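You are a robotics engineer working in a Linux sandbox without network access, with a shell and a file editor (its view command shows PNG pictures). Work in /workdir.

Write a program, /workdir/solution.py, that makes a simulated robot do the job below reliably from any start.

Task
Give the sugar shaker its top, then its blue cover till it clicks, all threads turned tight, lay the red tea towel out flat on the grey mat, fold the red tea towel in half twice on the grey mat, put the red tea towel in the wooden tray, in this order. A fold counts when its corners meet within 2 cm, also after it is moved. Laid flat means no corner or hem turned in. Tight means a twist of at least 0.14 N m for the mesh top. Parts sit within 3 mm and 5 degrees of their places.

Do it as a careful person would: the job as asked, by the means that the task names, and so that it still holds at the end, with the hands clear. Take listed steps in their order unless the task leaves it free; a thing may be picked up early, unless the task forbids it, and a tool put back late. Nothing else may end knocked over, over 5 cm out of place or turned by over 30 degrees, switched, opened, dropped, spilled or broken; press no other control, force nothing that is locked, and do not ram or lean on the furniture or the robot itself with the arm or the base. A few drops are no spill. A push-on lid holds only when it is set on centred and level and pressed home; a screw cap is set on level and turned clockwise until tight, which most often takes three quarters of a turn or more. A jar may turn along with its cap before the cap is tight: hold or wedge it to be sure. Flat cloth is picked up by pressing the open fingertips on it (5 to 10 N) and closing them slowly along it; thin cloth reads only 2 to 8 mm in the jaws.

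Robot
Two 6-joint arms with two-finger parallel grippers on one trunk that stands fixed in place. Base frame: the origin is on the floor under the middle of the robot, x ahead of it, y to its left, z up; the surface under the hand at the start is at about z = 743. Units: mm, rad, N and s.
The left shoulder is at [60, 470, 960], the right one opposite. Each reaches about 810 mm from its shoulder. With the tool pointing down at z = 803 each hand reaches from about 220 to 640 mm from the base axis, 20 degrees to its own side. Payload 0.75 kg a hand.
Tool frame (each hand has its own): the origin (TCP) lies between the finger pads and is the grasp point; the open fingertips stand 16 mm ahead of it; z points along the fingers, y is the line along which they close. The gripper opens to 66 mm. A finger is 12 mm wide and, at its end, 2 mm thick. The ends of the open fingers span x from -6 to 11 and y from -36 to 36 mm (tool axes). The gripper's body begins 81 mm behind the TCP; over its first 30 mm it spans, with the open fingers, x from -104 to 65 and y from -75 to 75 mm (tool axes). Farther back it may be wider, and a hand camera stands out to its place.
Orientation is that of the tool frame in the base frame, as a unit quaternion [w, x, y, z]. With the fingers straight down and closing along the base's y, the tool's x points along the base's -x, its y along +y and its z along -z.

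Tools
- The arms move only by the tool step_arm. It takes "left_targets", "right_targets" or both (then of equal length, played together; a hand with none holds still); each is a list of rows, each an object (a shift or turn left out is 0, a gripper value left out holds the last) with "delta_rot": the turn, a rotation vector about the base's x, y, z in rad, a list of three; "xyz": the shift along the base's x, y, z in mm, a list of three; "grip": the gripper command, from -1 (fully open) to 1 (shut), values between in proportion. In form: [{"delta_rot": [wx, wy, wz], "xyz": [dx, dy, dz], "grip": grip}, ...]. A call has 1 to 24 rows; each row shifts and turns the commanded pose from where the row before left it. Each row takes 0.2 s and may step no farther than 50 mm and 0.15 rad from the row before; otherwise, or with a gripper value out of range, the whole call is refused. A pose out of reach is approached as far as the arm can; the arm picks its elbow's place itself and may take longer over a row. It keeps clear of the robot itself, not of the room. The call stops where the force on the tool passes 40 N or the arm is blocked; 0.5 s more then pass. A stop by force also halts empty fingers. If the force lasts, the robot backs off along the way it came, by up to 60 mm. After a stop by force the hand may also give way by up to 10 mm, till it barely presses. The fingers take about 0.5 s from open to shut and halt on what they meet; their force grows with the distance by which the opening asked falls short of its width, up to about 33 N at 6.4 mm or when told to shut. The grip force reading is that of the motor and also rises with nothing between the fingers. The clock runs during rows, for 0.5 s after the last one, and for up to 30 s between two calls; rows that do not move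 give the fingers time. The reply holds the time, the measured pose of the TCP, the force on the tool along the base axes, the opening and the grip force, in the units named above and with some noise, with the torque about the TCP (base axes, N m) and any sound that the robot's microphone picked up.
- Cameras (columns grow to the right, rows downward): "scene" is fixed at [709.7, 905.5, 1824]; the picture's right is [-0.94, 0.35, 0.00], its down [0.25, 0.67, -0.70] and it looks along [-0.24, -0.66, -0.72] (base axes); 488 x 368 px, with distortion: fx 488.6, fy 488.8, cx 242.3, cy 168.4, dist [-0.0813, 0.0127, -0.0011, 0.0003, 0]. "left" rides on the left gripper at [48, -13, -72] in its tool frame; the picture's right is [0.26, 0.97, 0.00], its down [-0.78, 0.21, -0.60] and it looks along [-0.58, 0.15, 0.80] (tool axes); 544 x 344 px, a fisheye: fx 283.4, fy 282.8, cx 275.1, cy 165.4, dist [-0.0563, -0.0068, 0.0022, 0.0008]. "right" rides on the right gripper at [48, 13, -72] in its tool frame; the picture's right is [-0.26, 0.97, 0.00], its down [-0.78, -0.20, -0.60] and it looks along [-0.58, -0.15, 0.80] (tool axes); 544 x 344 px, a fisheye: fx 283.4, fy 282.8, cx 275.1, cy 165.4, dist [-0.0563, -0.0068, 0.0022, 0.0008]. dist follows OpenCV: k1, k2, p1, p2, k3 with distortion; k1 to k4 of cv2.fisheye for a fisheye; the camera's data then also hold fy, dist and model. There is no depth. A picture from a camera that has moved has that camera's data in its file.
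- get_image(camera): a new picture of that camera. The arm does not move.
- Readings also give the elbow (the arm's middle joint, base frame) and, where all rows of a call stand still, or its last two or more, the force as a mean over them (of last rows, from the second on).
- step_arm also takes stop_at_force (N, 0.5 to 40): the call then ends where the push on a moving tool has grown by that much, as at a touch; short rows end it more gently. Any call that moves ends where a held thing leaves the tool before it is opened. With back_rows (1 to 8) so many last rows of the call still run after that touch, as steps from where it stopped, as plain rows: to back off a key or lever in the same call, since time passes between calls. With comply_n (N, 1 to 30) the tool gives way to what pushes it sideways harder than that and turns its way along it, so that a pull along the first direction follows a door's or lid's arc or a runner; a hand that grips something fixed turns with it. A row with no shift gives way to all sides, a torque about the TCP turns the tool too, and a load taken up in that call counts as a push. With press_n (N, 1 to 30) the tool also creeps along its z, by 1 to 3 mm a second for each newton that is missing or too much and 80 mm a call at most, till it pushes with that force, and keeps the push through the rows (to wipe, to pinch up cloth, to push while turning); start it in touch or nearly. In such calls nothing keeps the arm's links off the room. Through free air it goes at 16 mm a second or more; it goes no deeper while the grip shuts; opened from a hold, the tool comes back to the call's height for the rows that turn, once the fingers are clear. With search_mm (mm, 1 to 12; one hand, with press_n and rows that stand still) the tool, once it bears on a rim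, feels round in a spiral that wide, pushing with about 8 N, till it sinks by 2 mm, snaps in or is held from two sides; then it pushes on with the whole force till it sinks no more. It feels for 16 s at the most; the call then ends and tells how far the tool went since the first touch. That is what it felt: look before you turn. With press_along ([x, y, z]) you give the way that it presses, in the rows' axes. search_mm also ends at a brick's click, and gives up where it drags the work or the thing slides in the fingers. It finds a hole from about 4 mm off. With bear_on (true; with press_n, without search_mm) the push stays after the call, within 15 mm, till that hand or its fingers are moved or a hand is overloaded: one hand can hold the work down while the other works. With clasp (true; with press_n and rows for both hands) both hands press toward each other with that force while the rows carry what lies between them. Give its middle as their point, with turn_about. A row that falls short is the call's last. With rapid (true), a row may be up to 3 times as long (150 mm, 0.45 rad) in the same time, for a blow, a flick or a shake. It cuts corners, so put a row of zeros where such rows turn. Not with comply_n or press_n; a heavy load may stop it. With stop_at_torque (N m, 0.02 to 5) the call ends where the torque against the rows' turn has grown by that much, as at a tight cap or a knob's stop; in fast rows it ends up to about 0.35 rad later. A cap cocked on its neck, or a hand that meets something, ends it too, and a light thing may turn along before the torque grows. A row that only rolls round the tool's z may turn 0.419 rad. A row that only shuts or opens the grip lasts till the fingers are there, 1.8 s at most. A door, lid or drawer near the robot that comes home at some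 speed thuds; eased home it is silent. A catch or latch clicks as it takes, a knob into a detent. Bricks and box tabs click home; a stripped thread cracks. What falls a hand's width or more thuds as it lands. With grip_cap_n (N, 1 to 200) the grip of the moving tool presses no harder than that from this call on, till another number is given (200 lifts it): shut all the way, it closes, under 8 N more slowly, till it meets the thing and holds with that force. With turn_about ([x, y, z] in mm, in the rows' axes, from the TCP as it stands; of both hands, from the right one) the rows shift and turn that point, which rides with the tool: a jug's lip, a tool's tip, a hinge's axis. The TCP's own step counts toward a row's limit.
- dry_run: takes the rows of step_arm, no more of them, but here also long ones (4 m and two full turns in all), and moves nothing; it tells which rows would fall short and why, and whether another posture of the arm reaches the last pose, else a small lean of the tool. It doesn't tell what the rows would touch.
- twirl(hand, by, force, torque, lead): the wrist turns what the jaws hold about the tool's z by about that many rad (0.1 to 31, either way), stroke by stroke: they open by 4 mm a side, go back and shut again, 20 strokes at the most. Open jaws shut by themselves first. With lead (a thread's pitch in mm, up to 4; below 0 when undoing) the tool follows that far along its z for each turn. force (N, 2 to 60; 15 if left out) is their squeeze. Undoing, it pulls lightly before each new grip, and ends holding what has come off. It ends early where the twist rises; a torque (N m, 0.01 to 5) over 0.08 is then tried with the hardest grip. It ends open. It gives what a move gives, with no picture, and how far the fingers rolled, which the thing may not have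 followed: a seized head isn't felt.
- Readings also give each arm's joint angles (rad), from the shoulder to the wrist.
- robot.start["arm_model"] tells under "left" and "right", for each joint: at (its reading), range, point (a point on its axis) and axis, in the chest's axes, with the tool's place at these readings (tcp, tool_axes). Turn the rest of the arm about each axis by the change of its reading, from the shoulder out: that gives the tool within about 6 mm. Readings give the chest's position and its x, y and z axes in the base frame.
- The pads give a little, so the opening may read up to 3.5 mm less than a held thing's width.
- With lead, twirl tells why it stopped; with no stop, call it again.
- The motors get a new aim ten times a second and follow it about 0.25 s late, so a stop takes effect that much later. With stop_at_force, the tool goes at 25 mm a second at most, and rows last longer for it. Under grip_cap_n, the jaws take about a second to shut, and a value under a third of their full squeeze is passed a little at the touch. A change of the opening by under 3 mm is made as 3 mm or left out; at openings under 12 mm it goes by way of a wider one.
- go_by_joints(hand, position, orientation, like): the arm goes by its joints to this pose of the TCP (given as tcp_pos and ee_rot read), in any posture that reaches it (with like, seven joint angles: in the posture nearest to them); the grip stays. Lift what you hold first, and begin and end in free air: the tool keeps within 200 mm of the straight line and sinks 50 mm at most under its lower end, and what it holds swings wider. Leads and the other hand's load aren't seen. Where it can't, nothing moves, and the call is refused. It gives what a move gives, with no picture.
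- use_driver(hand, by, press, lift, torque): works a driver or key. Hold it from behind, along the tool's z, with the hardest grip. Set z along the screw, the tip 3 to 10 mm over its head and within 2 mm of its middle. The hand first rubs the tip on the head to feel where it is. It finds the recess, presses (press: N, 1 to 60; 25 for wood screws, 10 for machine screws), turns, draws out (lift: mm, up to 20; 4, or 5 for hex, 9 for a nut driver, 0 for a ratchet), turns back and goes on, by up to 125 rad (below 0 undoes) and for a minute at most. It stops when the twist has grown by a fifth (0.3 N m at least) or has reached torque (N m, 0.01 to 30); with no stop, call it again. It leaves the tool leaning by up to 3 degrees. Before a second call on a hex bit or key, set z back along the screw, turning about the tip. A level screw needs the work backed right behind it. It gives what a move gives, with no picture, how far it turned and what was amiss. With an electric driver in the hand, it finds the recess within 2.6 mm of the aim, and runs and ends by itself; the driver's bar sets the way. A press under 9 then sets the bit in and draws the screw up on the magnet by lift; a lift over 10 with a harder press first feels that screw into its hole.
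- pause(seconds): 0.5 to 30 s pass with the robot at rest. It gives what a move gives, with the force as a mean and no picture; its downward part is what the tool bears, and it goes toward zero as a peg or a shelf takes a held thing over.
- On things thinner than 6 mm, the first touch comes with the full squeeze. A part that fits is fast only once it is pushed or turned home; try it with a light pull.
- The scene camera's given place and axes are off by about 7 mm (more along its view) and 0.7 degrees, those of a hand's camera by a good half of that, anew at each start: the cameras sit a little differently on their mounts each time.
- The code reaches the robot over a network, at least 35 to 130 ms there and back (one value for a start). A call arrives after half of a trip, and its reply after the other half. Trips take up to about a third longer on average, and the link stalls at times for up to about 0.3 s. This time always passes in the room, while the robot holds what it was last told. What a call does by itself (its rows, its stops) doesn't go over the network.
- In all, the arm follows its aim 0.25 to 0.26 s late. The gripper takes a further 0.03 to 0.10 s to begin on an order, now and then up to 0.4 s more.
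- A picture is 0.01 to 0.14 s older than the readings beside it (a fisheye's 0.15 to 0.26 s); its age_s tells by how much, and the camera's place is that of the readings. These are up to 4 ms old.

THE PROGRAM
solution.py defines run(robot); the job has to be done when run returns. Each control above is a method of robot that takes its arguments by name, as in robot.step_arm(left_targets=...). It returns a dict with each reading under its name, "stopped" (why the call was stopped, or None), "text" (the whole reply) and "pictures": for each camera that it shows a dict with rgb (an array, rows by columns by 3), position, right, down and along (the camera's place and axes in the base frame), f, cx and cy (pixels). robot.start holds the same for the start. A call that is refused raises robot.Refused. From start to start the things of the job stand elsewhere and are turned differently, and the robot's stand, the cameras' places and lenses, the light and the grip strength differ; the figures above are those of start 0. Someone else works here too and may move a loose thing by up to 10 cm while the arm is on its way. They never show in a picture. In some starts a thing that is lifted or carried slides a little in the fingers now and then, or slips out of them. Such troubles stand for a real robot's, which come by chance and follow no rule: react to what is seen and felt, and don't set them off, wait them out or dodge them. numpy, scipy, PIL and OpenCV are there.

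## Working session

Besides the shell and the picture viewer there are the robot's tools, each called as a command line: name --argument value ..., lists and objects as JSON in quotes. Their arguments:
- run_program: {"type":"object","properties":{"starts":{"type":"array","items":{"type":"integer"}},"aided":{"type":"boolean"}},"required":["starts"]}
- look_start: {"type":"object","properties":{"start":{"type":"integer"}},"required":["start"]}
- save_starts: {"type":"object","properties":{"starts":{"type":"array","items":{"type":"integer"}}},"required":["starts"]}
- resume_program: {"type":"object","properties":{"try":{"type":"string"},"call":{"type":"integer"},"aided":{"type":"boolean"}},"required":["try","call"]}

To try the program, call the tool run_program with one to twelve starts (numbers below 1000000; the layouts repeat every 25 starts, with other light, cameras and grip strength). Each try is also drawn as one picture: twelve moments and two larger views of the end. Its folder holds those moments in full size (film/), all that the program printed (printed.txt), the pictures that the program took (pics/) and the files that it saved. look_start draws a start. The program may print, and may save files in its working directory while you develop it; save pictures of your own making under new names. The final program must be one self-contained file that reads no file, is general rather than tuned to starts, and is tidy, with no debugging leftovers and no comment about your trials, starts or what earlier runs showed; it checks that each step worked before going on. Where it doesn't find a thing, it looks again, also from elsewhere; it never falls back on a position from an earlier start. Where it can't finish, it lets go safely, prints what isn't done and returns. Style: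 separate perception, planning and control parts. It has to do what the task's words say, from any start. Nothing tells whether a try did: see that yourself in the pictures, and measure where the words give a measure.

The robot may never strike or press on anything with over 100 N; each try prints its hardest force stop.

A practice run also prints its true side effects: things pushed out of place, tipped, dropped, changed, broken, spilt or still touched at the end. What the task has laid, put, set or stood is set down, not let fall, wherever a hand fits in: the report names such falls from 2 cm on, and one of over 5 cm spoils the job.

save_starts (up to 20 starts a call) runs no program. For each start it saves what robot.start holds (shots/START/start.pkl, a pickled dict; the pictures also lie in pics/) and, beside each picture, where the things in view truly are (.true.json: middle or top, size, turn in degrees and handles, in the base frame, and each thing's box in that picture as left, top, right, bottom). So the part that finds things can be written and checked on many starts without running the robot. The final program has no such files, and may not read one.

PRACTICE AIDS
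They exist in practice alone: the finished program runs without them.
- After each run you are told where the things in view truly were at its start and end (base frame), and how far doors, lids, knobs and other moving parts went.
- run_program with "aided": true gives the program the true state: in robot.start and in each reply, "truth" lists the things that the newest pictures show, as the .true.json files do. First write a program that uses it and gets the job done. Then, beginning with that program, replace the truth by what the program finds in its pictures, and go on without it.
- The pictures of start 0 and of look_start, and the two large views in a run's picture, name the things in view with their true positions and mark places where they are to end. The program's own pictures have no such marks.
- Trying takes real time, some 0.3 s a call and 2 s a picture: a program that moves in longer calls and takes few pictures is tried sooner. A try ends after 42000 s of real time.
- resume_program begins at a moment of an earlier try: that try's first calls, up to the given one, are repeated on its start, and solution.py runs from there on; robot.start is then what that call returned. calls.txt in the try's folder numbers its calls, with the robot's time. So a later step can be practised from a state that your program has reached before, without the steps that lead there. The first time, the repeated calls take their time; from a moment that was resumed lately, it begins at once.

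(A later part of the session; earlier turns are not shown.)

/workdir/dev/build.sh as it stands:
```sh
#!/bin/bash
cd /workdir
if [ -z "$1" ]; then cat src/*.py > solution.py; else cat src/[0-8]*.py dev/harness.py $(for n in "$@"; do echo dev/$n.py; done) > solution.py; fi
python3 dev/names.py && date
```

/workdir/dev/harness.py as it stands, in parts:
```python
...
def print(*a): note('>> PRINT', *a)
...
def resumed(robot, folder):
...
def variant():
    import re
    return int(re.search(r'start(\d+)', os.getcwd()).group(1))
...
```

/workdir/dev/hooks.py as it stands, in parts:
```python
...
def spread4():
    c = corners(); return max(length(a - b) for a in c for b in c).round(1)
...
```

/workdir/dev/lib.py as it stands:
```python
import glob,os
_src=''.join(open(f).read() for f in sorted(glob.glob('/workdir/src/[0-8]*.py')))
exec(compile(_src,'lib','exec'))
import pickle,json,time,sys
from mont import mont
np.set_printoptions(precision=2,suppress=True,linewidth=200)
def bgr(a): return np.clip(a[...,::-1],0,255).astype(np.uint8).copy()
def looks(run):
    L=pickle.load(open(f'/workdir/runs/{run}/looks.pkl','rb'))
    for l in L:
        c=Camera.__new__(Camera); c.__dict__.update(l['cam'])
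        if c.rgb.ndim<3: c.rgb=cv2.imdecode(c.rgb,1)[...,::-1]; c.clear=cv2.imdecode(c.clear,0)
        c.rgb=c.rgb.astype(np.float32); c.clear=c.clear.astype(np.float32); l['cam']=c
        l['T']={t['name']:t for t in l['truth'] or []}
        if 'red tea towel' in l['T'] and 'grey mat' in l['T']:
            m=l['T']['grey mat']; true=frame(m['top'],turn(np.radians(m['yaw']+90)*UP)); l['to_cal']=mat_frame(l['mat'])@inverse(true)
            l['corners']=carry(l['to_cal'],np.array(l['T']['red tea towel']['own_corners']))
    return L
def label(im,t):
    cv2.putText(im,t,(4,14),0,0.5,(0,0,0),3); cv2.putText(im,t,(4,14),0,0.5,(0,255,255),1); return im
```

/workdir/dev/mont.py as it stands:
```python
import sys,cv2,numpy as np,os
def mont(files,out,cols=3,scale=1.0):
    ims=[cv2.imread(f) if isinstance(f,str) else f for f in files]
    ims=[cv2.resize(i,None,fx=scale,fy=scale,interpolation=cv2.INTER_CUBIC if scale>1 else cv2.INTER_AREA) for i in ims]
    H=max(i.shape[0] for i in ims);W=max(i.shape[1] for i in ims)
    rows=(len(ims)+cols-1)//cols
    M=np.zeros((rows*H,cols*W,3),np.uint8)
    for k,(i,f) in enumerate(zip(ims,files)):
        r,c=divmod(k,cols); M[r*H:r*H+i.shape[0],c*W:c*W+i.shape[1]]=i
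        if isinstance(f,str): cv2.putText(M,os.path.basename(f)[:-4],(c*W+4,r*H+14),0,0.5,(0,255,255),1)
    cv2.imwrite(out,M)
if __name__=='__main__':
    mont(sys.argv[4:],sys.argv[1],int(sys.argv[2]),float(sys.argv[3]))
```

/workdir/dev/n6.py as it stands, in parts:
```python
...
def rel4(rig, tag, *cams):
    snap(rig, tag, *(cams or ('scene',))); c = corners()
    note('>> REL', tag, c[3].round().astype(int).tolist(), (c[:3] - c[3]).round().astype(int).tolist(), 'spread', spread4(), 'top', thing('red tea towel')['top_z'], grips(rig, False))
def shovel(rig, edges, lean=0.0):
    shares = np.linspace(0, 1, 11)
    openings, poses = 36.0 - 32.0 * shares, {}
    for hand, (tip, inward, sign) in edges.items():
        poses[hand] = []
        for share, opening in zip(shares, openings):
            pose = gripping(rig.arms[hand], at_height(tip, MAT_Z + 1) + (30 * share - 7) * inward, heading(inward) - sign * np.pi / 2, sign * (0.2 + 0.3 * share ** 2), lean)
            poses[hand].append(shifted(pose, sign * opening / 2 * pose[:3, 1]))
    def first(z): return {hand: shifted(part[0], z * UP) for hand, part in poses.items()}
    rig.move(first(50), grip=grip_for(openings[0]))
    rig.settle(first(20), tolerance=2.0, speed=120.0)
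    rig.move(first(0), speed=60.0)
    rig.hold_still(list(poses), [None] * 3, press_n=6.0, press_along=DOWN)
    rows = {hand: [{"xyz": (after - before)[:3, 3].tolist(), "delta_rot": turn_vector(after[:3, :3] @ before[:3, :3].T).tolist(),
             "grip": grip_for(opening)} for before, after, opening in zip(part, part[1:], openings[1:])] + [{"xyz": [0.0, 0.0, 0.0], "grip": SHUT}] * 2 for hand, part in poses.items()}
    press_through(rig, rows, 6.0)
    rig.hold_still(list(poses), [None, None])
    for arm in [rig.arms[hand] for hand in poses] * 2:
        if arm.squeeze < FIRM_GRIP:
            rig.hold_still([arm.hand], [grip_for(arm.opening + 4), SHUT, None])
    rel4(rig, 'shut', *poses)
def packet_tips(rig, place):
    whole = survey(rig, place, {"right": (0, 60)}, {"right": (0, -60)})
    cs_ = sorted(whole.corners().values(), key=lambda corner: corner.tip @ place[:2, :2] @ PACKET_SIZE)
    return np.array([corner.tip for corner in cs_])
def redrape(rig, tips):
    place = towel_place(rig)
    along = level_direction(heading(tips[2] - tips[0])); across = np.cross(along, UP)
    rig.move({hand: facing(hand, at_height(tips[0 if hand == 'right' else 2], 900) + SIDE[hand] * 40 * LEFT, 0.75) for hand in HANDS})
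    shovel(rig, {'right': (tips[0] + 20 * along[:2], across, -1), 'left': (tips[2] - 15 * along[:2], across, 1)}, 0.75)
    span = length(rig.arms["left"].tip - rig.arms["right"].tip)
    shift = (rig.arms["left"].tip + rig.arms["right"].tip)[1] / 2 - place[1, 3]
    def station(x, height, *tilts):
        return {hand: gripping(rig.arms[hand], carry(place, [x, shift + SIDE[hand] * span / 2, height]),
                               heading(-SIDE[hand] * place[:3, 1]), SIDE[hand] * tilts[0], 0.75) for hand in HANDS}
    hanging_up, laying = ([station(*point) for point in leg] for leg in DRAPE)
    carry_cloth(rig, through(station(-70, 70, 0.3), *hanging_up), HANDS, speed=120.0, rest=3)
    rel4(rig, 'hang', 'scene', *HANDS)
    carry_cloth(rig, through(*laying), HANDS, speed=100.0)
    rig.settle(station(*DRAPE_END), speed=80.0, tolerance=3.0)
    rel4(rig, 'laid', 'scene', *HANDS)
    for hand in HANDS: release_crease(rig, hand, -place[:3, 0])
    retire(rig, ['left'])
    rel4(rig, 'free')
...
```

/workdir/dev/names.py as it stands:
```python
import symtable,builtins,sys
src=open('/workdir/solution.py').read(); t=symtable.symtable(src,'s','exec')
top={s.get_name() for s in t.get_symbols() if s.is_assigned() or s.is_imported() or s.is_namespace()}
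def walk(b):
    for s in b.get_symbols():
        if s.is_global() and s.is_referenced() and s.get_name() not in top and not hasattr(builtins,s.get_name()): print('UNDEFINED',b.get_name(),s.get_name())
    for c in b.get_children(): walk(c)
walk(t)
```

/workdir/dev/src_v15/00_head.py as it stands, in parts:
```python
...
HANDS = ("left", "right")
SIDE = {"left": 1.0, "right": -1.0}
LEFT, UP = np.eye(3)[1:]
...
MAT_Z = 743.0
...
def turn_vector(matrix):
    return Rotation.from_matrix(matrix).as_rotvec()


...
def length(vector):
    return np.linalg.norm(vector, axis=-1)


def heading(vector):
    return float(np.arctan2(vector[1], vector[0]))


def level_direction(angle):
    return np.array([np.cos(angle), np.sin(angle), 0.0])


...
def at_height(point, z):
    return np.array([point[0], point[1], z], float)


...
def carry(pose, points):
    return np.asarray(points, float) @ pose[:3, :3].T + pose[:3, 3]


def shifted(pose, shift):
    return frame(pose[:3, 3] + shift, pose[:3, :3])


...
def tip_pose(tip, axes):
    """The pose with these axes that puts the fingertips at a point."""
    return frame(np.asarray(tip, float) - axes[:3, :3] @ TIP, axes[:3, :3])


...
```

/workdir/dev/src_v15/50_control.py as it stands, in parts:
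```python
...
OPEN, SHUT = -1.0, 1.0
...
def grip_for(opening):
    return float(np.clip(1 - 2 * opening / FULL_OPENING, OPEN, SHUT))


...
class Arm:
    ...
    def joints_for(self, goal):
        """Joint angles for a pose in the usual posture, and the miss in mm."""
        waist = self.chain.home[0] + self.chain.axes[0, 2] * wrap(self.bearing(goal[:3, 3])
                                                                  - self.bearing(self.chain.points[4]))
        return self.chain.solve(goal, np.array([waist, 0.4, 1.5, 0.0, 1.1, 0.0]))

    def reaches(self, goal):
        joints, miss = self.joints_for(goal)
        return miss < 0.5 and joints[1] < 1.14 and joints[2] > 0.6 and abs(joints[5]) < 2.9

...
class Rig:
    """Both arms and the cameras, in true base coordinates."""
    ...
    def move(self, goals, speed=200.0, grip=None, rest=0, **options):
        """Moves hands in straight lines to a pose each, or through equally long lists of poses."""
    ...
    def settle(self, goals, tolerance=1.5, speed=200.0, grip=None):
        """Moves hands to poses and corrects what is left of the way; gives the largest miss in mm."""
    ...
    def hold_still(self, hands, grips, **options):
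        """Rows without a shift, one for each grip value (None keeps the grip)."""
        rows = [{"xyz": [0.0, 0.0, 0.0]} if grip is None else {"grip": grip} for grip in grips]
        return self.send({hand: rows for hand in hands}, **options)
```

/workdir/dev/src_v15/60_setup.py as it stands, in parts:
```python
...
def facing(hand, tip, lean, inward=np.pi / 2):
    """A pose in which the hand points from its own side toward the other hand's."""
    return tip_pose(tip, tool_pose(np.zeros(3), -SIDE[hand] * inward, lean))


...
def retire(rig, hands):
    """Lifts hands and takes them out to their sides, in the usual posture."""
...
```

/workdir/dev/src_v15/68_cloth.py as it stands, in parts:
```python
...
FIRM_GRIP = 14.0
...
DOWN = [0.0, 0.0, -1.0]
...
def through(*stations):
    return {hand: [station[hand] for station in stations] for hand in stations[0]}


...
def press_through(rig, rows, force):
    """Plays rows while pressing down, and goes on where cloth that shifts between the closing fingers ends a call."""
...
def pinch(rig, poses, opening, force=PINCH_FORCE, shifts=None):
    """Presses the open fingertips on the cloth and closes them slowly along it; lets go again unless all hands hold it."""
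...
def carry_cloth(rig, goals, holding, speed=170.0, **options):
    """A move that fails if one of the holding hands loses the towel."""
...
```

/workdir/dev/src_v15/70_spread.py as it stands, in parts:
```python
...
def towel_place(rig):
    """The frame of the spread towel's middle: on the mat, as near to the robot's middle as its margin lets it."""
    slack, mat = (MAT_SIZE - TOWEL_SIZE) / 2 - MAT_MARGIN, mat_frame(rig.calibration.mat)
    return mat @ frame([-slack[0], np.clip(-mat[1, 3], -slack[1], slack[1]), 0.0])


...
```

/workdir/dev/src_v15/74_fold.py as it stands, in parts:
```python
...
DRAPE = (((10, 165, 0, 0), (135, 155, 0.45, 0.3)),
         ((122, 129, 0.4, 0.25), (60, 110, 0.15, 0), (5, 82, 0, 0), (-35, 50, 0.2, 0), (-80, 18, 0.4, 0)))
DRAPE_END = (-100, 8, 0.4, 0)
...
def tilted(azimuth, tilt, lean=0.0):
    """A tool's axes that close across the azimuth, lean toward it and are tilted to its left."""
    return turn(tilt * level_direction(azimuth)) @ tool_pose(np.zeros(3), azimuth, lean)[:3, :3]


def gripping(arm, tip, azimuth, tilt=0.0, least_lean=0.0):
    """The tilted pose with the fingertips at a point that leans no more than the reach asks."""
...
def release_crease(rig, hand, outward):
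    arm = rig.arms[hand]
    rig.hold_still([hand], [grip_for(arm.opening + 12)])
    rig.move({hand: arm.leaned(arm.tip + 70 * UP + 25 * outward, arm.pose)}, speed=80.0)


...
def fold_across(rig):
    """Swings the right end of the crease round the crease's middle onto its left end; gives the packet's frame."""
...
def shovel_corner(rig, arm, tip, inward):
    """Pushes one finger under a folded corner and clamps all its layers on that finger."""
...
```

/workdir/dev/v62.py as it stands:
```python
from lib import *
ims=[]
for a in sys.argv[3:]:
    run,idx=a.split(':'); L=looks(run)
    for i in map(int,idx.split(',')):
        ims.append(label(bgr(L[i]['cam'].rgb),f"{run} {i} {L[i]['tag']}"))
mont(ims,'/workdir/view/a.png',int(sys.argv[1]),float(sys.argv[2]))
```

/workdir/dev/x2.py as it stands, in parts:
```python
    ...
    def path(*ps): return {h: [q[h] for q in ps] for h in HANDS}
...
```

```bash
cd /workdir/dev; grep -B12 'raise Failure' ../runs/093*/log.txt | grep -i 'line\|grip' | cut -c1-200; cat > offrig.py <<'EOF'
from lib import *
class R: pass
def offrig(folder='086_start245'):
    d = pickle.load(open(f'/workdir/runs/{folder}/cal.pkl', 'rb')); r=R(); r.start=d['start']; return Rig(r)
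EOF
python3 - <<'EOF'
from offrig import *
rig=offrig(); print(rig.arms['left'].chain.limits, rig.arms['left'].chain.points, rig.arms['left'].chain.tool)
for hand,pts in (('left',[(310,80,745),(345,80,745),(430,80,910),(560,80,900)]),('right',[(310,-90,745),(345,-90,745),(430,-90,910),(560,-90,900)])):
    a=rig.arms[hand]
    for p in pts:
        for lean in (0.45,0.75):
            for tilt in (0,0.2,0.5):
                pose=tip_pose(p,tilted(-SIDE[hand]*np.pi/2,SIDE[hand]*tilt,lean)); j,m=a.joints_for(pose); print(hand,p,lean,tilt,j,round(m,1),a.reaches(pose))
EOF
```

```text
  File "solution.py", line 2379, in run
  File "solution.py", line 2498, in experiment
  File "solution.py", line 2472, in redrape
  File "solution.py", line 2449, in shovel
    pose = gripping(rig.arms[hand], at_height(tip, MAT_Z + 1) + (30 * share - 7) * inward, heading(inward) - sign * np.pi / 2, sign * (0.2 + 0.3 * share ** 2), lean)
  File "solution.py", line 2138, in gripping
[[-3.05 -1.82  0.45 -3.05 -1.83 -3.05]
 [ 3.05  1.22  3.11  3.05  2.2   3.05]] [[  60.   469.9  911.9]
 [  60.   469.9  960. ]
 [ 188.8  579.1 1215. ]
 [ 340.2  707.4 1189.7]
 [ 415.8  771.6 1177.1]
 [ 414.4  770.6 1072.3]] [[ -1.    -0.    -0.01 413.1 ]
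 [ -0.     1.    -0.01 769.6 ]
 [  0.01  -0.01  -1.   977.4 ]
 [  0.     0.     0.     1.  ]]
left (310, 80, 745) 0.45 0 [ 0.88  0.57  1.94  0.8   0.4  -1.41] 0.0 True
left (310, 80, 745) 0.45 0.2 [ 0.96  0.53  2.04  0.84  0.14 -1.47] 0.0 True
left (310, 80, 745) 0.45 0.5 [ 1.09  0.55  2.14 -2.35  0.26  1.71] 0.0 True
left (310, 80, 745) 0.75 0 [ 0.78  0.6   2.08  1.79  0.52 -2.46] 0.0 True
left (310, 80, 745) 0.75 0.2 [ 0.84  0.58  2.17  2.26  0.46 -3.  ] 0.0 False
left (310, 80, 745) 0.75 0.5 [ 0.96  0.6   2.26 -0.19 -0.6  -0.61] 0.0 True
left (345, 80, 745) 0.45 0 [ 0.81  0.62  1.83  0.73  0.46 -1.39] 0.0 True
left (345, 80, 745) 0.45 0.2 [ 0.88  0.57  1.95  0.74  0.2  -1.44] 0.0 True
left (345, 80, 745) 0.45 0.5 [ 1.    0.57  2.07 -2.43  0.2   1.71] 0.0 True
left (345, 80, 745) 0.75 0 [ 0.71  0.64  1.98  1.61  0.54 -2.33] 0.0 True
left (345, 80, 745) 0.75 0.2 [ 0.77  0.61  2.07  2.06  0.45 -2.84] 0.0 True
left (345, 80, 745) 0.75 0.5 [ 0.87  0.63  2.18 -0.34 -0.55 -0.53] 0.0 True
left (430, 80, 910) 0.45 0 [ 0.68  0.48  1.41  0.41  1.   -1.07] 0.0 True
left (430, 80, 910) 0.45 0.2 [ 0.73  0.39  1.57  0.3   0.76 -1.06] 0.0 True
left (430, 80, 910) 0.45 0.5 [ 0.82  0.3   1.78 -0.06  0.4  -0.82] 0.0 True
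left (430, 80, 910) 0.75 0 [ 0.59  0.43  1.63  0.87  0.83 -1.51] 0.0 True
left (430, 80, 910) 0.75 0.2 [ 0.63  0.36  1.75  0.93  0.62 -1.69] 0.0 True
left (430, 80, 910) 0.75 0.5 [ 0.7   0.29  1.92  1.28  0.32 -2.21] 0.0 True
left (560, 80, 900) 0.45 0 [ 0.54  0.99  0.52  0.39  1.41 -1.05] 0.0 False
left (560, 80, 900) 0.45 0.2 [ 0.58  0.78  0.93  0.31  1.04 -1.15] 0.0 True
left (560, 80, 900) 0.45 0.5 [ 0.63  0.62  1.29  0.17  0.59 -1.16] 0.0 True
left (560, 80, 900) 0.75 0 [ 0.46  0.84  0.93  0.75  1.12 -1.36] 0.0 True
left (560, 80, 900) 0.75 0.2 [ 0.48  0.72  1.15  0.77  0.88 -1.56] 0.0 True
left (560, 80, 900) 0.75 0.5 [ 0.53  0.61  1.42  0.95  0.53 -1.95] 0.0 True
right (310, -90, 745) 0.45 0 [ 0.86  0.55  1.97  0.84  0.39 -1.46] 0.0 True
right (310, -90, 745) 0.45 0.2 [ 0.94  0.52  2.07  0.97  0.14 -1.62] 0.0 True
right (310, -90, 745) 0.45 0.5 [ 1.08  0.53  2.18 -2.43  0.27  1.78] 0.0 True
right (310, -90, 745) 0.75 0 [ 0.76  0.59  2.11  1.8   0.53 -2.49] 0.0 True
right (310, -90, 745) 0.75 0.2 [ 0.82  0.57  2.2   2.27  0.48 -3.02] 0.0 False
right (310, -90, 745) 0.75 0.5 [ 0.94  0.59  2.29 -0.21 -0.62 -0.61] 0.0 True
right (345, -90, 745) 0.45 0 [ 0.79  0.6   1.87  0.76  0.46 -1.43] 0.0 True
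right (345, -90, 745) 0.45 0.2 [ 0.87  0.56  1.98  0.83  0.2  -1.53] 0.0 True
right (345, -90, 745) 0.45 0.5 [ 0.99  0.56  2.11 -2.53  0.21  1.8 ] 0.0 True
right (345, -90, 745) 0.75 0 [ 0.69  0.63  2.01  1.62  0.55 -2.36] 0.0 True
right (345, -90, 745) 0.75 0.2 [ 0.75  0.6   2.1   2.06  0.47 -2.87] 0.0 True
right (345, -90, 745) 0.75 0.5 [ 0.85  0.62  2.21 -0.35 -0.57 -0.54] 0.0 True
right (430, -90, 910) 0.45 0 [ 0.66  0.46  1.44  0.42  0.99 -1.1 ] 0.0 True
right (430, -90, 910) 0.45 0.2 [ 0.72  0.37  1.6   0.31  0.75 -1.08] 0.0 True
right (430, -90, 910) 0.45 0.5 [ 0.81  0.28  1.81 -0.03  0.39 -0.85] 0.0 True
right (430, -90, 910) 0.75 0 [ 0.57  0.41  1.65  0.88  0.84 -1.54] 0.0 True
right (430, -90, 910) 0.75 0.2 [ 0.61  0.34  1.78  0.94  0.63 -1.72] 0.0 True
right (430, -90, 910) 0.75 0.5 [ 0.68  0.28  1.95  1.31  0.33 -2.25] 0.0 True
right (560, -90, 900) 0.45 0 [ 0.52  0.94  0.61  0.39  1.37 -1.08] 0.0 True
right (560, -90, 900) 0.45 0.2 [ 0.56  0.75  0.98  0.32  1.03 -1.17] 0.0 True
right (560, -90, 900) 0.45 0.5 [ 0.62  0.6   1.33  0.19  0.57 -1.2 ] 0.0 True
right (560, -90, 900) 0.75 0 [ 0.44  0.82  0.96  0.75  1.12 -1.39] 0.0 True
right (560, -90, 900) 0.75 0.2 [ 0.47  0.7   1.19  0.78  0.88 -1.59] 0.0 True
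right (560, -90, 900) 0.75 0.5 [ 0.51  0.59  1.45  0.98  0.54 -1.99] 0.0 True
```

```bash
cd /workdir; python3 - <<'EOF'
import sys; sys.path.insert(0,'dev'); from ed import sub
f='dev/n6.py'
sub(f,"across, 1)}, 0.75)","across, 1)}, 0.35)")
sub(f,"SIDE[hand] * tilts[0], 0.75)","SIDE[hand] * min(tilts[0], 0.15 + max(x, 0) / 300), 0.35)")
sub(f,"* 40 * LEFT, 0.75)","* 40 * LEFT, 0.35)")
sub(f,"sign * (0.2 + 0.3 * share ** 2)","sign * 0.15")
EOF
dev/build.sh hooks n6
```

```text
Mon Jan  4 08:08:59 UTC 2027
```

resume_program --try "086_start245" --call 305 --aided true

```text
start 245: the program ran to its end; ended at 555 s after 81 calls; force stops 0; side effects: red towel is still touched; picture: runs/094_start245/film.png
truly, at the start (base frame, mm): shaker can middle [713.0, -286.0, 781.0], turned -63.0 degrees; mesh top middle [676.0, -445.0, 750.0], turned -63.0 degrees; blue cover middle [566.0, 233.0, 746.0], turned -100.0 degrees; red tea towel middle [428.0, 341.0, 762.0], its own corners [[390.0, 315.0, 742.0], [424.0, 227.0, 741.0], [496.0, 242.0, 770.0], [512.0, 443.0, 741.0]], 26% lying open; grey mat top [443.0, -60.0, 743.0], turned -90.0 degrees; linen tray top [418.0, -440.0, 745.0], turned -91.0 degrees; tea towel middle [68.0, 948.0, 913.0], its own corners [[-46.0, 781.0, 911.0], [-41.0, 783.0, 913.0], [-42.0, 790.0, 914.0], [-42.0, 794.0, 916.0]], 26% lying open; wooden tray middle [418.0, -440.0, 752.0], turned -91.0 degrees
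truly, at the end (base frame, mm): shaker can middle [708.0, -288.0, 781.0], turned -81.0 degrees; mesh top middle [708.0, -288.0, 822.0], turned 117.0 degrees; blue cover middle [708.0, -288.0, 832.0], turned 179.0 degrees; red tea towel middle [477.0, 25.0, 779.0], its own corners [[590.0, 125.0, 776.0], [587.0, 125.0, 767.0], [486.0, -30.0, 745.0], [486.0, -34.0, 744.0]], 24% lying open; grey mat top [443.0, -60.0, 743.0], turned -90.0 degrees; linen tray top [418.0, -440.0, 745.0], turned -91.0 degrees; wooden tray middle [418.0, -440.0, 752.0], turned -91.0 degrees
EXC Failure('the towel slipped out of the fingers')
```

```bash
cd /workdir; grep '>>\|Error\|Failure' runs/094*/log.txt | cut -c1-260; grep -c 'posture' runs/094*/log.txt; grep ' look ' runs/094*/log.txt | awk '{print $4,$5,$6}' | tr '\n' ';'
```

```text
[23 478s] >> REL folded [447, 95, 744] [[9, -5, 5], [10, -19, 3], [2, 0, 2]] spread 21.7 top 765.0 l:w0.0 tip[350 596 995] c2@569 r:w14.0 tip[308  87 817] c3@157
[41 500s] >> REL shut [456, 89, 744] [[6, -3, 6], [8, -18, 3], [2, 1, 2]] spread 19.9 top 776.0 l:w1.8 tip[341  90 747] c3@115 r:w4.0 tip[339 -80 750] c1@197
[45 505s] >> REL hang [510, -25, 744] [[81, 104, 39], [55, 107, 28], [0, 2, 2]] spread 137.6 top 915.0 l:w1.8 tip[568  89 898] c0@118 r:w3.6 tip[565 -84 897] c2@172
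[51 511s] >> REL laid [464, -41, 744] [[-8, 130, 3], [-8, 130, 0], [-3, 4, 2]] spread 130.3 top 784.0 l:w1.8 tip[332  93 750] c0@124 r:w4.0 tip[330 -79 752] c2@137
[59 522s] >> REL free [464, -41, 744] [[-12, 124, 3], [-11, 124, 0], [-3, 4, 2]] spread 124.7 top 789.0 l:w13.7 tip[ 337  597 1007] c0@587 r:w15.8 tip[301 -81 817] c2@180
[64 526s] >> VERDICT the folded towel does not lie square
[80 550s] >> REL shut [459, -26, 744] [[3, 111, 2], [6, 108, 0], [-3, 3, 2]] spread 111.0 top 786.0 l:w2.2 tip[341  90 746] c0@121 r:w0.0 tip[ 425 -145  751] c3@125
    raise Failure("the towel slipped out of the fingers")
<run_path>.Failure: the towel slipped out of the fingers
0
0 left pin_end;1 scene folded;2 right survey;3 right survey;4 right shut;5 left shut;6 scene hang;7 left hang;8 right hang;9 scene laid;10 left laid;11 right laid;12 scene free;13 right survey;14 right survey;15 right survey;16 right survey;17 right shut;18 left shut;
```

```bash
cd /workdir/dev; rm -f ../view/a.png; python3 v62.py 4 0.75 094_start245:2,3,4,5,7,8,10,11; cd ..; python3 - <<'EOF'
import sys; sys.path.insert(0,'dev'); from ed import sub
f='dev/n6.py'
sub(f,"tips[2] - 15 * along[:2]","tips[2] - 35 * along[:2]")
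sub(f,"(30 * share - 7)","(32 * share - 10)")
sub(f,"36.0 - 32.0 * shares","40.0 - 36.0 * shares")
EOF
dev/build.sh hooks n6
```

```text
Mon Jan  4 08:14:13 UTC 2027
```

View /workdir/view/a.png

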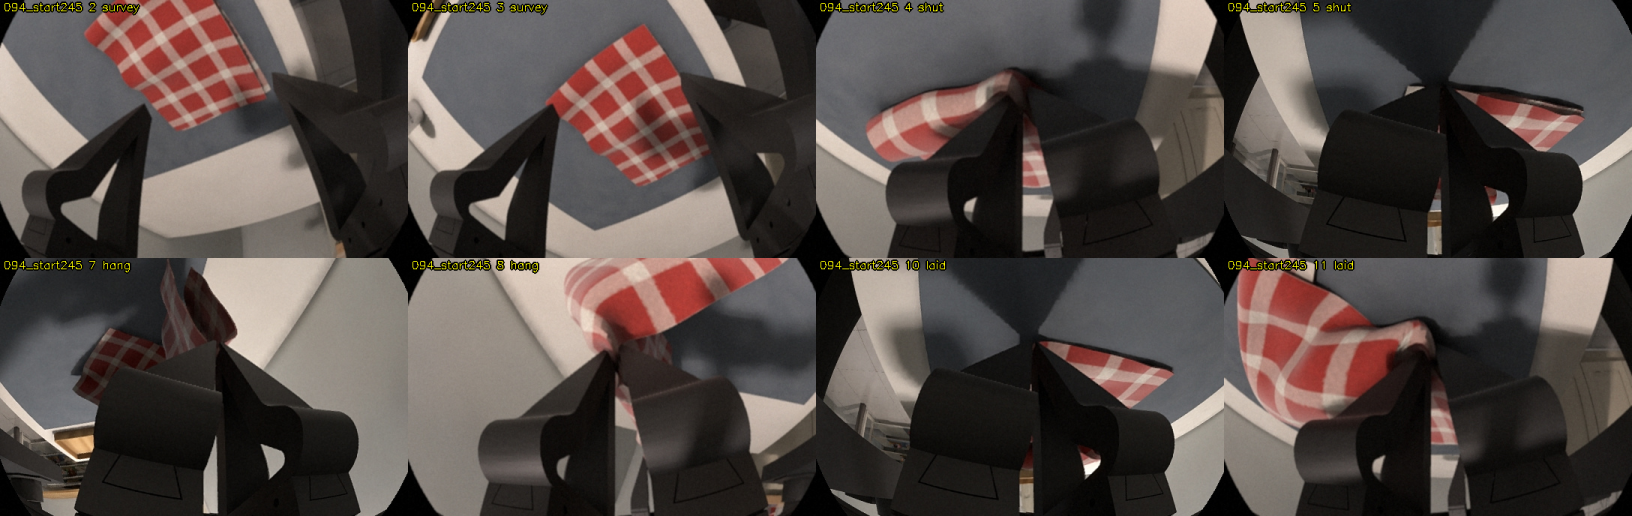

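resume_program --try "086_start245" --call 305 --aided true

```text
start 245: the program ran to its end; ended at 579 s after 105 calls; force stops 0; side effects: none; picture: runs/095_start245/film.png
truly, at the start (base frame, mm): shaker can middle [713.0, -286.0, 781.0], turned -63.0 degrees; mesh top middle [676.0, -445.0, 750.0], turned -63.0 degrees; blue cover middle [566.0, 233.0, 746.0], turned -100.0 degrees; red tea towel middle [428.0, 341.0, 762.0], its own corners [[390.0, 315.0, 742.0], [424.0, 227.0, 741.0], [496.0, 242.0, 770.0], [512.0, 443.0, 741.0]], 26% lying open; grey mat top [443.0, -60.0, 743.0], turned -90.0 degrees; linen tray top [418.0, -440.0, 745.0], turned -91.0 degrees; tea towel middle [68.0, 948.0, 913.0], its own corners [[-46.0, 781.0, 911.0], [-41.0, 783.0, 913.0], [-42.0, 790.0, 914.0], [-42.0, 794.0, 916.0]], 26% lying open; wooden tray middle [418.0, -440.0, 752.0], turned -91.0 degrees
truly, at the end (base frame, mm): shaker can middle [708.0, -288.0, 781.0], turned -81.0 degrees; mesh top middle [708.0, -288.0, 822.0], turned 117.0 degrees; blue cover middle [708.0, -288.0, 832.0], turned 179.0 degrees; red tea towel middle [325.0, 118.0, 750.0], its own corners [[261.0, 285.0, 741.0], [246.0, 252.0, 741.0], [434.0, -2.0, 744.0], [440.0, -9.0, 744.0]], 44% lying open; grey mat top [443.0, -60.0, 743.0], turned -90.0 degrees; linen tray top [418.0, -440.0, 745.0], turned -91.0 degrees; wooden tray middle [418.0, -440.0, 752.0], turned -91.0 degrees; tea towel middle [68.0, 948.0, 913.0], its own corners [[-46.0, 781.0, 911.0], [-41.0, 783.0, 913.0], [-42.0, 790.0, 914.0], [-42.0, 794.0, 916.0]], 26% lying open
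```

```bash
cd /workdir; grep '>>\|Error\|Failure' runs/095*/log.txt | cut -c1-260; grep -c 'posture' runs/095*/log.txt; grep ' look ' runs/095*/log.txt | awk '{print $4,$5,$6}' | tr '\n' ';'
```

```text
[23 479s] >> REL folded [446, 95, 744] [[5, -6, 4], [4, -36, 3], [2, 1, 2]] spread 37.1 top 763.0 l:w0.0 tip[350 596 995] c2@568 r:w14.0 tip[308  86 817] c3@156
[39 499s] >> REL shut [447, 95, 744] [[-3, -4, 4], [3, -35, 4], [2, 1, 2]] spread 36.1 top 768.0 l:w3.6 tip[336  69 749] c0@109 r:w2.2 tip[336 -83 749] c1@182
[43 503s] >> REL hang [564, 100, 765] [[22, 0, 13], [18, -6, 6], [6, 5, 3]] spread 25.6 top 911.0 l:w3.6 tip[569  69 896] c0@123 r:w2.2 tip[564 -85 896] c1@220
[49 509s] >> REL laid [455, 98, 744] [[2, -1, 6], [3, -4, 3], [1, 4, 2]] spread 8.3 top 768.0 l:w3.2 tip[331  70 752] c3@127 r:w2.2 tip[331 -83 751] c1@219
[57 520s] >> REL free [455, 95, 744] [[2, -1, 7], [3, -4, 3], [1, 4, 2]] spread 8.3 top 765.0 l:w15.5 tip[ 336  597 1008] c2@575 r:w14.4 tip[307 -82 821] c1@242
[64 528s] >> LUMP 1.0
[66 533s] >> VERDICT ok
[82 553s] >> REL shut [459, 92, 744] [[-14, 2, 7], [3, -4, 3], [2, 4, 2]] spread 18.5 top 771.0 l:w2.2 tip[343  62 748] c0@106 r:w2.2 tip[337 -79 749] c0@205
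[86 557s] >> REL hang [487, -3, 744] [[89, 116, 68], [70, 101, 29], [-3, 3, 1]] spread 161.4 top 917.0 l:w2.2 tip[567  62 896] c0@99 r:w2.2 tip[565 -83 898] c3@191
[92 563s] >> REL laid [445, -13, 744] [[-15, 125, 1], [8, 115, 0], [-6, 3, 0]] spread 126.0 top 799.0 l:w2.2 tip[331  63 751] c0@110 r:w2.2 tip[331 -77 750] c2@127
[100 574s] >> REL free [447, -15, 744] [[-176, 296, -3], [-191, 263, -3], [-6, 7, 0]] spread 344.2 top 778.0 l:w14.0 tip[ 337  599 1007] c0@420 r:w14.0 tip[305 -76 818] c2@170
[105 578s] >> VERDICT the folded towel does not lie square
0
0 left pin_end;1 scene folded;2 right survey;3 right survey;4 right shut;5 left shut;6 scene hang;7 left hang;8 right hang;9 scene laid;10 left laid;11 right laid;12 scene free;13 right survey;14 right survey;15 left inspect_packet;16 right survey;17 right survey;18 right shut;19 left shut;20 scene hang;21 left hang;22 right hang;23 scene laid;24 left laid;25 right laid;26 scene free;27 right survey;28 right survey;
```

```bash
cd /workdir; cat > dev/n7.py <<'EOF'
SPLAY = 0.35
def shovel(rig, edges):
    shares = np.linspace(0, 1, 11)
    openings, poses = 44.0 - 40.0 * shares, {}
    for hand, (tip, inward) in edges.items():
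        poses[hand] = []; sign = -SIDE[hand]
        for share, opening in zip(shares, openings):
            pose = gripping(rig.arms[hand], at_height(tip, MAT_Z + 1) + (34 * share - 10) * inward, heading(inward) - sign * np.pi / 2, sign * (0.2 + 0.3 * share ** 2))
            poses[hand].append(shifted(pose, sign * opening / 2 * pose[:3, 1]))
    def first(z): return {hand: shifted(part[0], z * UP) for hand, part in poses.items()}
    rig.move({hand: shifted(pose, SIDE[hand] * 90 * LEFT) for hand, pose in first(130).items()}, grip=grip_for(openings[0]))
    rig.move(first(50))
    rig.settle(first(20), tolerance=2.0, speed=120.0)
    rig.move(first(0), speed=60.0)
    rig.hold_still(list(poses), [None] * 3, press_n=6.0, press_along=DOWN)
    rel4(rig, 'down', 'scene', *poses)
    rows = {hand: [{"xyz": (after - before)[:3, 3].tolist(), "delta_rot": turn_vector(after[:3, :3] @ before[:3, :3].T).tolist(),
             "grip": grip_for(opening)} for before, after, opening in zip(part, part[1:], openings[1:])] + [{"xyz": [0.0, 0.0, 0.0], "grip": SHUT}] * 2 for hand, part in poses.items()}
    press_through(rig, rows, 6.0)
    rig.hold_still(list(poses), [None, None])
    for arm in [rig.arms[hand] for hand in poses] * 2:
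        if arm.squeeze < FIRM_GRIP:
            rig.hold_still([arm.hand], [grip_for(arm.opening + 4), SHUT, None])
    rel4(rig, 'shut', *poses)
def redrape(rig, tips):
    place = towel_place(rig)
    along = level_direction(heading(tips[2] - tips[0]))
    shovel(rig, {hand: (tip - SIDE[hand] * inset * along[:2], level_direction(heading(along) - np.pi / 2 - SIDE[hand] * SPLAY))
                 for hand, tip, inset in (('left', tips[2], 20), ('right', tips[0], 12))})
    span = length(rig.arms["left"].tip - rig.arms["right"].tip)
    shift = (rig.arms["left"].tip + rig.arms["right"].tip)[1] / 2 - place[1, 3]
    def station(x, height, *tilts):
        share = np.clip((height - 15) / 80, 0, 1)
        return {hand: gripping(rig.arms[hand], carry(place, [x, shift + SIDE[hand] * span / 2, height]),
                               heading(place[:3, 0]) + SIDE[hand] * (np.pi / 2 - SPLAY * (1 - share)), -SIDE[hand] * tilts[0], -SPLAY * share) for hand in HANDS}
    hanging_up, laying = ([station(*point) for point in leg] for leg in DRAPE)
    carry_cloth(rig, through(station(-70, 70, 0.3), *hanging_up), HANDS, speed=120.0, rest=3)
    rel4(rig, 'hang', 'scene')
    carry_cloth(rig, through(*laying), HANDS, speed=100.0)
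    rig.settle(station(*DRAPE_END), speed=80.0, tolerance=3.0)
    for hand in HANDS: release_crease(rig, hand, -place[:3, 0])
    retire(rig, ['left'])
    rel4(rig, 'free')
def experiment(robot):
    rig = resumed(robot, '086_start%d' % variant())
    place = fold_across(rig); rel4(rig, 'folded')
    for k in range(3):
        redrape(rig, packet_tips(rig, place))
        if spread4() > 60: break
EOF
dev/build.sh hooks n6 n7
```

```text
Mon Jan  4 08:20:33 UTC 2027
```

resume_program --try "086_start245" --call 305 --aided true

```text
start 245: the program ran to its end; ended at 483 s after 28 calls; force stops 0; side effects: none; picture: runs/096_start245/film.png
truly, at the start (base frame, mm): shaker can middle [713.0, -286.0, 781.0], turned -63.0 degrees; mesh top middle [676.0, -445.0, 750.0], turned -63.0 degrees; blue cover middle [566.0, 233.0, 746.0], turned -100.0 degrees; red tea towel middle [428.0, 341.0, 762.0], its own corners [[390.0, 315.0, 742.0], [424.0, 227.0, 741.0], [496.0, 242.0, 770.0], [512.0, 443.0, 741.0]], 26% lying open; grey mat top [443.0, -60.0, 743.0], turned -90.0 degrees; linen tray top [418.0, -440.0, 745.0], turned -91.0 degrees; tea towel middle [68.0, 948.0, 913.0], its own corners [[-46.0, 781.0, 911.0], [-41.0, 783.0, 913.0], [-42.0, 790.0, 914.0], [-42.0, 794.0, 916.0]], 26% lying open; wooden tray middle [418.0, -440.0, 752.0], turned -91.0 degrees
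truly, at the end (base frame, mm): shaker can middle [708.0, -288.0, 781.0], turned -81.0 degrees; mesh top middle [708.0, -288.0, 822.0], turned 117.0 degrees; blue cover middle [708.0, -288.0, 832.0], turned 179.0 degrees; red tea towel middle [378.0, 1.0, 747.0], its own corners [[442.0, 93.0, 748.0], [443.0, 64.0, 747.0], [439.0, 103.0, 746.0], [437.0, 102.0, 744.0]], 27% lying open; grey mat top [443.0, -60.0, 743.0], turned -90.0 degrees; linen tray top [418.0, -440.0, 745.0], turned -91.0 degrees; wooden tray middle [418.0, -440.0, 752.0], turned -91.0 degrees; tea towel middle [68.0, 948.0, 913.0], its own corners [[-46.0, 781.0, 911.0], [-41.0, 783.0, 913.0], [-42.0, 790.0, 914.0], [-42.0, 794.0, 916.0]], 26% lying open
EXC Failure('the towel lies out of reach')
```

```bash
cd /workdir; cat > dev/lr.sh <<'EOF'
#!/bin/bash
d=$(ls -dt /workdir/runs/*/ | head -1); echo $d; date; grep '>>\|Error\|Failure' $d/log.txt | cut -c1-${1:-230}; grep -o '[a-z]* hand out of reach.*' $d/log.txt | cut -c1-170 | grep -v 'joint 6' | head -${2:-4}; grep ' look ' $d/log.txt | awk '{print $4,$5,$6}' | tr '\n' ';' | cut -c1-${3:-900}
EOF
chmod +x dev/lr.sh; dev/lr.sh
```

```text
/workdir/runs/096_start245/
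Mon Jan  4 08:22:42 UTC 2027
[23 478s] >> REL folded [445, 96, 744] [[5, -9, 4], [6, -38, 3], [2, 1, 2]] spread 39.2 top 763.0 l:w0.0 tip[350 595 998] c2@568 r:w14.0 tip[310  81 810] c3@151
    raise Failure("the towel lies out of reach")
<run_path>.Failure: the towel lies out of reach
0 left pin_end;1 scene folded;2 right survey;3 right survey;
```

```bash
cd /workdir/dev; python3 - <<'EOF'
from offrig import *
rig=offrig()
for hand,y in (('left',70),('right',-90)):
    a=rig.arms[hand]
    for flip in (1,-1):
      for x,z,splay,tilt,lean in ((305,745,.35,.2,0),(340,745,.35,.5,0),(305,745,0,.2,0),(340,745,0,.5,0),(340,745,0,.5,.15),(430,910,0,0,.35),(560,900,0,.45,.35),(560,900,0,.45,0)):
        az=SIDE[hand]*(flip*np.pi/2-splay)
        pose=tip_pose([x,y,z],tilted(az,-flip*SIDE[hand]*tilt,-flip*lean)); j,m=a.joints_for(pose); print(hand,flip,(x,z,splay,tilt,lean),j,round(m,1),a.reaches(pose))
EOF
rm -f ../view/a.png; python3 - <<'EOF'
from lib import *
L=looks('095_start245')
ims=[cv2.resize(bgr(L[i]['cam'].rgb)[40:240,110:370],None,fx=3,fy=3,interpolation=cv2.INTER_CUBIC) for i in (6,9)]
mont(ims,'/workdir/view/a.png',2,1.0)
EOF
```

```text
left 1 (305, 745, 0.35, 0.2, 0) [ 1.08  0.62  1.74 -0.22  0.64  2.47] 0.0 True
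left 1 (340, 745, 0.35, 0.5, 0) [ 1.1   0.62  1.87 -0.9   0.43  3.05] 10.0 False
left 1 (305, 745, 0, 0.2, 0) [ 1.1   0.65  1.69 -0.27  0.73  2.86] 0.0 True
left 1 (340, 745, 0, 0.5, 0) [ 1.15  0.68  1.73 -0.78  0.67  3.05] 55.5 False
left 1 (340, 745, 0, 0.5, 0.15) [ 1.12  0.62  1.86 -0.95  0.46  3.05] 83.9 False
left 1 (430, 910, 0, 0, 0.35) [0.72 0.53 1.31 0.3  1.09 2.18] 0.0 True
left 1 (560, 900, 0, 0.45, 0.35) [0.66 0.68 1.15 0.03 0.75 2.14] 0.0 True
left 1 (560, 900, 0, 0.45, 0) [ 0.77  0.87  0.74 -0.33  1.21  2.41] 0.0 True
left -1 (305, 745, 0.35, 0.2, 0) [ 1.09  0.63  1.72 -0.22  0.65 -0.67] 0.0 True
left -1 (340, 745, 0.35, 0.5, 0) [ 1.11  0.62  1.85 -0.88  0.44 -0.05] 0.0 True
left -1 (305, 745, 0, 0.2, 0) [ 1.11  0.66  1.66 -0.26  0.75 -0.28] 0.0 True
left -1 (340, 745, 0, 0.5, 0) [ 1.16  0.69  1.71 -0.77  0.68  0.18] 0.0 True
left -1 (340, 745, 0, 0.5, 0.15) [ 1.12  0.63  1.84 -0.93  0.47  0.31] 0.0 True
left -1 (430, 910, 0, 0, 0.35) [ 0.73  0.54  1.28  0.29  1.1  -0.95] 0.0 True
left -1 (560, 900, 0, 0.45, 0.35) [ 0.67  0.69  1.13  0.02  0.77 -0.99] 0.0 True
left -1 (560, 900, 0, 0.45, 0) [ 0.78  0.9   0.69 -0.33  1.24 -0.73] 0.0 True
right 1 (305, 745, 0.35, 0.2, 0) [ 1.05  0.58  1.82 -0.23  0.6   2.46] 0.0 True
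right 1 (340, 745, 0.35, 0.5, 0) [ 1.08  0.58  1.94 -0.97  0.39  3.05] 22.3 False
right 1 (305, 745, 0, 0.2, 0) [ 1.08  0.61  1.77 -0.28  0.69  2.86] 0.0 True
right 1 (340, 745, 0, 0.5, 0) [ 1.13  0.64  1.82 -0.83  0.63  3.05] 63.1 False
right 1 (340, 745, 0, 0.5, 0.15) [ 1.09  0.59  1.94 -1.03  0.42  3.05] 96.7 False
right 1 (430, 910, 0, 0, 0.35) [0.69 0.48 1.39 0.31 1.07 2.14] 0.0 True
right 1 (560, 900, 0, 0.45, 0.35) [0.63 0.63 1.23 0.05 0.72 2.09] 0.0 True
right 1 (560, 900, 0, 0.45, 0) [ 0.75  0.8   0.88 -0.33  1.14  2.41] 0.0 True
right -1 (305, 745, 0.35, 0.2, 0) [ 1.07  0.59  1.8  -0.23  0.61 -0.68] 0.0 True
right -1 (340, 745, 0.35, 0.5, 0) [ 1.09  0.59  1.92 -0.95  0.41  0.02] 0.0 True
right -1 (305, 745, 0, 0.2, 0) [ 1.09  0.62  1.74 -0.28  0.7  -0.28] 0.0 True
right -1 (340, 745, 0, 0.5, 0) [ 1.14  0.65  1.79 -0.81  0.64  0.22] 0.0 True
right -1 (340, 745, 0, 0.5, 0.15) [ 1.1   0.6   1.92 -1.    0.44  0.38] 0.0 True
right -1 (430, 910, 0, 0, 0.35) [ 0.7   0.49  1.36  0.3   1.08 -0.99] 0.0 True
right -1 (560, 900, 0, 0.45, 0.35) [ 0.64  0.64  1.21  0.04  0.73 -1.03] 0.0 True
right -1 (560, 900, 0, 0.45, 0) [ 0.76  0.82  0.84 -0.33  1.16 -0.73] 0.0 True
```

View /workdir/view/a.png

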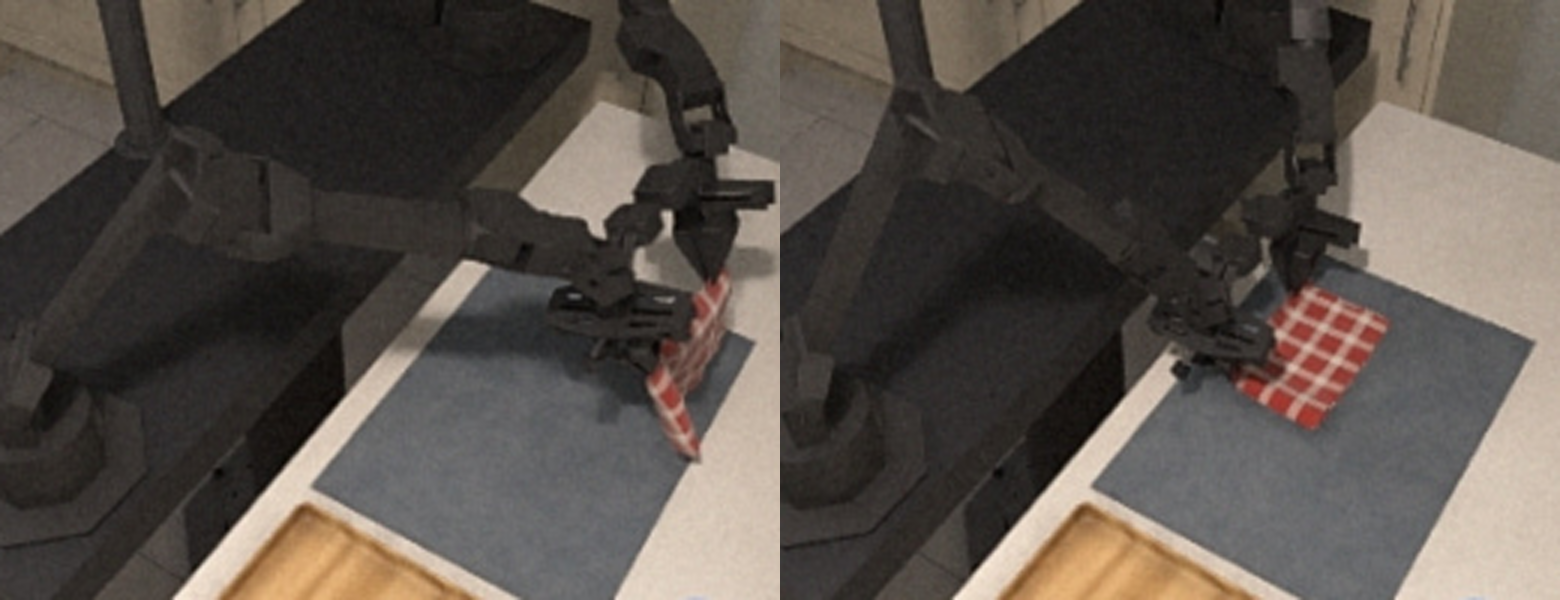

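```bash
cd /workdir; cat > dev/n7.py <<'EOF'
def firm(rig, hands):
    for arm in [rig.arms[hand] for hand in hands] * 2:
        if arm.squeeze < FIRM_GRIP:
            rig.hold_still([arm.hand], [grip_for(arm.opening + 4), SHUT, None])
def redrape(rig, tips):
    place, (left, right) = towel_place(rig), rig.arms.values()
    along = level_direction(heading(tips[2] - tips[0])); across = np.cross(along, UP)
    rig.move({'right': facing('right', at_height(tips[0], 900) - 150 * along, 0.35)})
    shovel_corner(rig, left, at_height(tips[2], 0) - 32 * along - 6 * across, across); firm(rig, ['left']); rel4(rig, 'shut', 'left')
    rig.move({'left': gripping(left, left.tip + 4 * UP, heading(-along), 0.15, 0.35)}, speed=80.0)
    pinch(rig, {'right': gripping(right, at_height(tips[0], MAT_Z + 5) + 20 * along + 11 * across, heading(along), -0.15, 0.35)}, 40.0, shifts={'right': 14 * across})
    rel4(rig, 'shut', 'right')
    span = length(left.tip - right.tip)
    shift = (left.tip + right.tip)[1] / 2 - place[1, 3]
    def station(x, height, *tilts):
        return {hand: gripping(rig.arms[hand], carry(place, [x, shift + SIDE[hand] * span / 2, height]),
                               heading(-SIDE[hand] * place[:3, 1]), SIDE[hand] * min(tilts[0], 0.15 + max(x, 0) / 300), 0.35) for hand in HANDS}
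    hanging_up, laying = ([station(*point) for point in leg] for leg in DRAPE)
    carry_cloth(rig, through(station(-70, 70, 0.3), *hanging_up), HANDS, speed=120.0, rest=3)
    rel4(rig, 'hang', 'scene')
    carry_cloth(rig, through(*laying), HANDS, speed=100.0)
    rig.settle(station(*DRAPE_END), speed=80.0, tolerance=3.0)
    for hand in HANDS: release_crease(rig, hand, -place[:3, 0])
    retire(rig, ['left'])
    rel4(rig, 'free')
def experiment(robot):
    rig = resumed(robot, '086_start%d' % variant())
    place = fold_across(rig); rel4(rig, 'folded')
    for k in range(3):
        redrape(rig, packet_tips(rig, place))
        if spread4() > 60: break
EOF
dev/build.sh hooks n6 n7
```

```text
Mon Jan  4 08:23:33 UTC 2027
```

resume_program --try "086_start245" --call 305 --aided true

```text
start 245: the program ran to its end; ended at 530 s after 60 calls; force stops 0; side effects: none; picture: runs/097_start245/film.png
truly, at the start (base frame, mm): shaker can middle [713.0, -286.0, 781.0], turned -63.0 degrees; mesh top middle [676.0, -445.0, 750.0], turned -63.0 degrees; blue cover middle [566.0, 233.0, 746.0], turned -100.0 degrees; red tea towel middle [428.0, 341.0, 762.0], its own corners [[390.0, 315.0, 742.0], [424.0, 227.0, 741.0], [496.0, 242.0, 770.0], [512.0, 443.0, 741.0]], 26% lying open; grey mat top [443.0, -60.0, 743.0], turned -90.0 degrees; linen tray top [418.0, -440.0, 745.0], turned -91.0 degrees; tea towel middle [68.0, 948.0, 913.0], its own corners [[-46.0, 781.0, 911.0], [-41.0, 783.0, 913.0], [-42.0, 790.0, 914.0], [-42.0, 794.0, 916.0]], 26% lying open; wooden tray middle [418.0, -440.0, 752.0], turned -91.0 degrees
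truly, at the end (base frame, mm): shaker can middle [708.0, -288.0, 781.0], turned -81.0 degrees; mesh top middle [708.0, -288.0, 822.0], turned 117.0 degrees; blue cover middle [708.0, -288.0, 832.0], turned 179.0 degrees; red tea towel middle [389.0, -31.0, 755.0], its own corners [[451.0, 96.0, 744.0], [440.0, 70.0, 744.0], [469.0, -8.0, 746.0], [467.0, -10.0, 744.0]], 30% lying open; grey mat top [443.0, -60.0, 743.0], turned -90.0 degrees; linen tray top [418.0, -440.0, 745.0], turned -91.0 degrees; wooden tray middle [418.0, -440.0, 752.0], turned -91.0 degrees; tea towel middle [68.0, 948.0, 913.0], its own corners [[-46.0, 781.0, 911.0], [-41.0, 783.0, 913.0], [-42.0, 790.0, 914.0], [-42.0, 794.0, 916.0]], 26% lying open
```

```bash
/workdir/dev/lr.sh
```

```text
/workdir/runs/097_start245/
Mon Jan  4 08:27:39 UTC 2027
[23 478s] >> REL folded [446, 97, 744] [[5, -8, 4], [5, -37, 3], [2, 1, 2]] spread 38.1 top 763.0 l:w0.0 tip[351 596 996] c2@567 r:w14.0 tip[308  86 816] c3@156
[37 497s] >> REL shut [465, 85, 744] [[1, -6, 3], [-2, -34, 3], [2, 1, 2]] spread 35.2 top 764.0 l:w2.2 tip[342  67 747] c1@121
[45 508s] >> < pinch True aim [array([324, -86, 748])] lean [0.38] l:w2.2 tip[339  73 751] c1@123 r:w2.2 tip[341 -81 751] c1@182
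[46 508s] >> REL shut [466, 85, 744] [[-2, -3, 3], [-5, -30, 3], [2, 1, 2]] spread 31.8 top 776.0 l:w2.2 tip[339  73 751] c1@123 r:w2.2 tip[341 -81 751] c1@182
[48 512s] >> REL hang [486, -4, 744] [[101, 102, 31], [80, 82, 20], [0, 2, 2]] spread 146.9 top 910.0 l:w2.2 tip[567  71 893] c0@123 r:w2.2 tip[562 -86 896] c2@189
[60 530s] >> REL free [474, -17, 744] [[-15, 106, 0], [-26, 80, 0], [2, 2, 2]] spread 107.2 top 786.0 l:w14.0 tip[ 338  598 1012] c0@588 r:w14.4 tip[307 -79 824] c3@196
0 left pin_end;1 scene folded;2 right survey;3 right survey;4 left shut;5 scene truth;6 right shut;7 scene hang;8 scene free;
```

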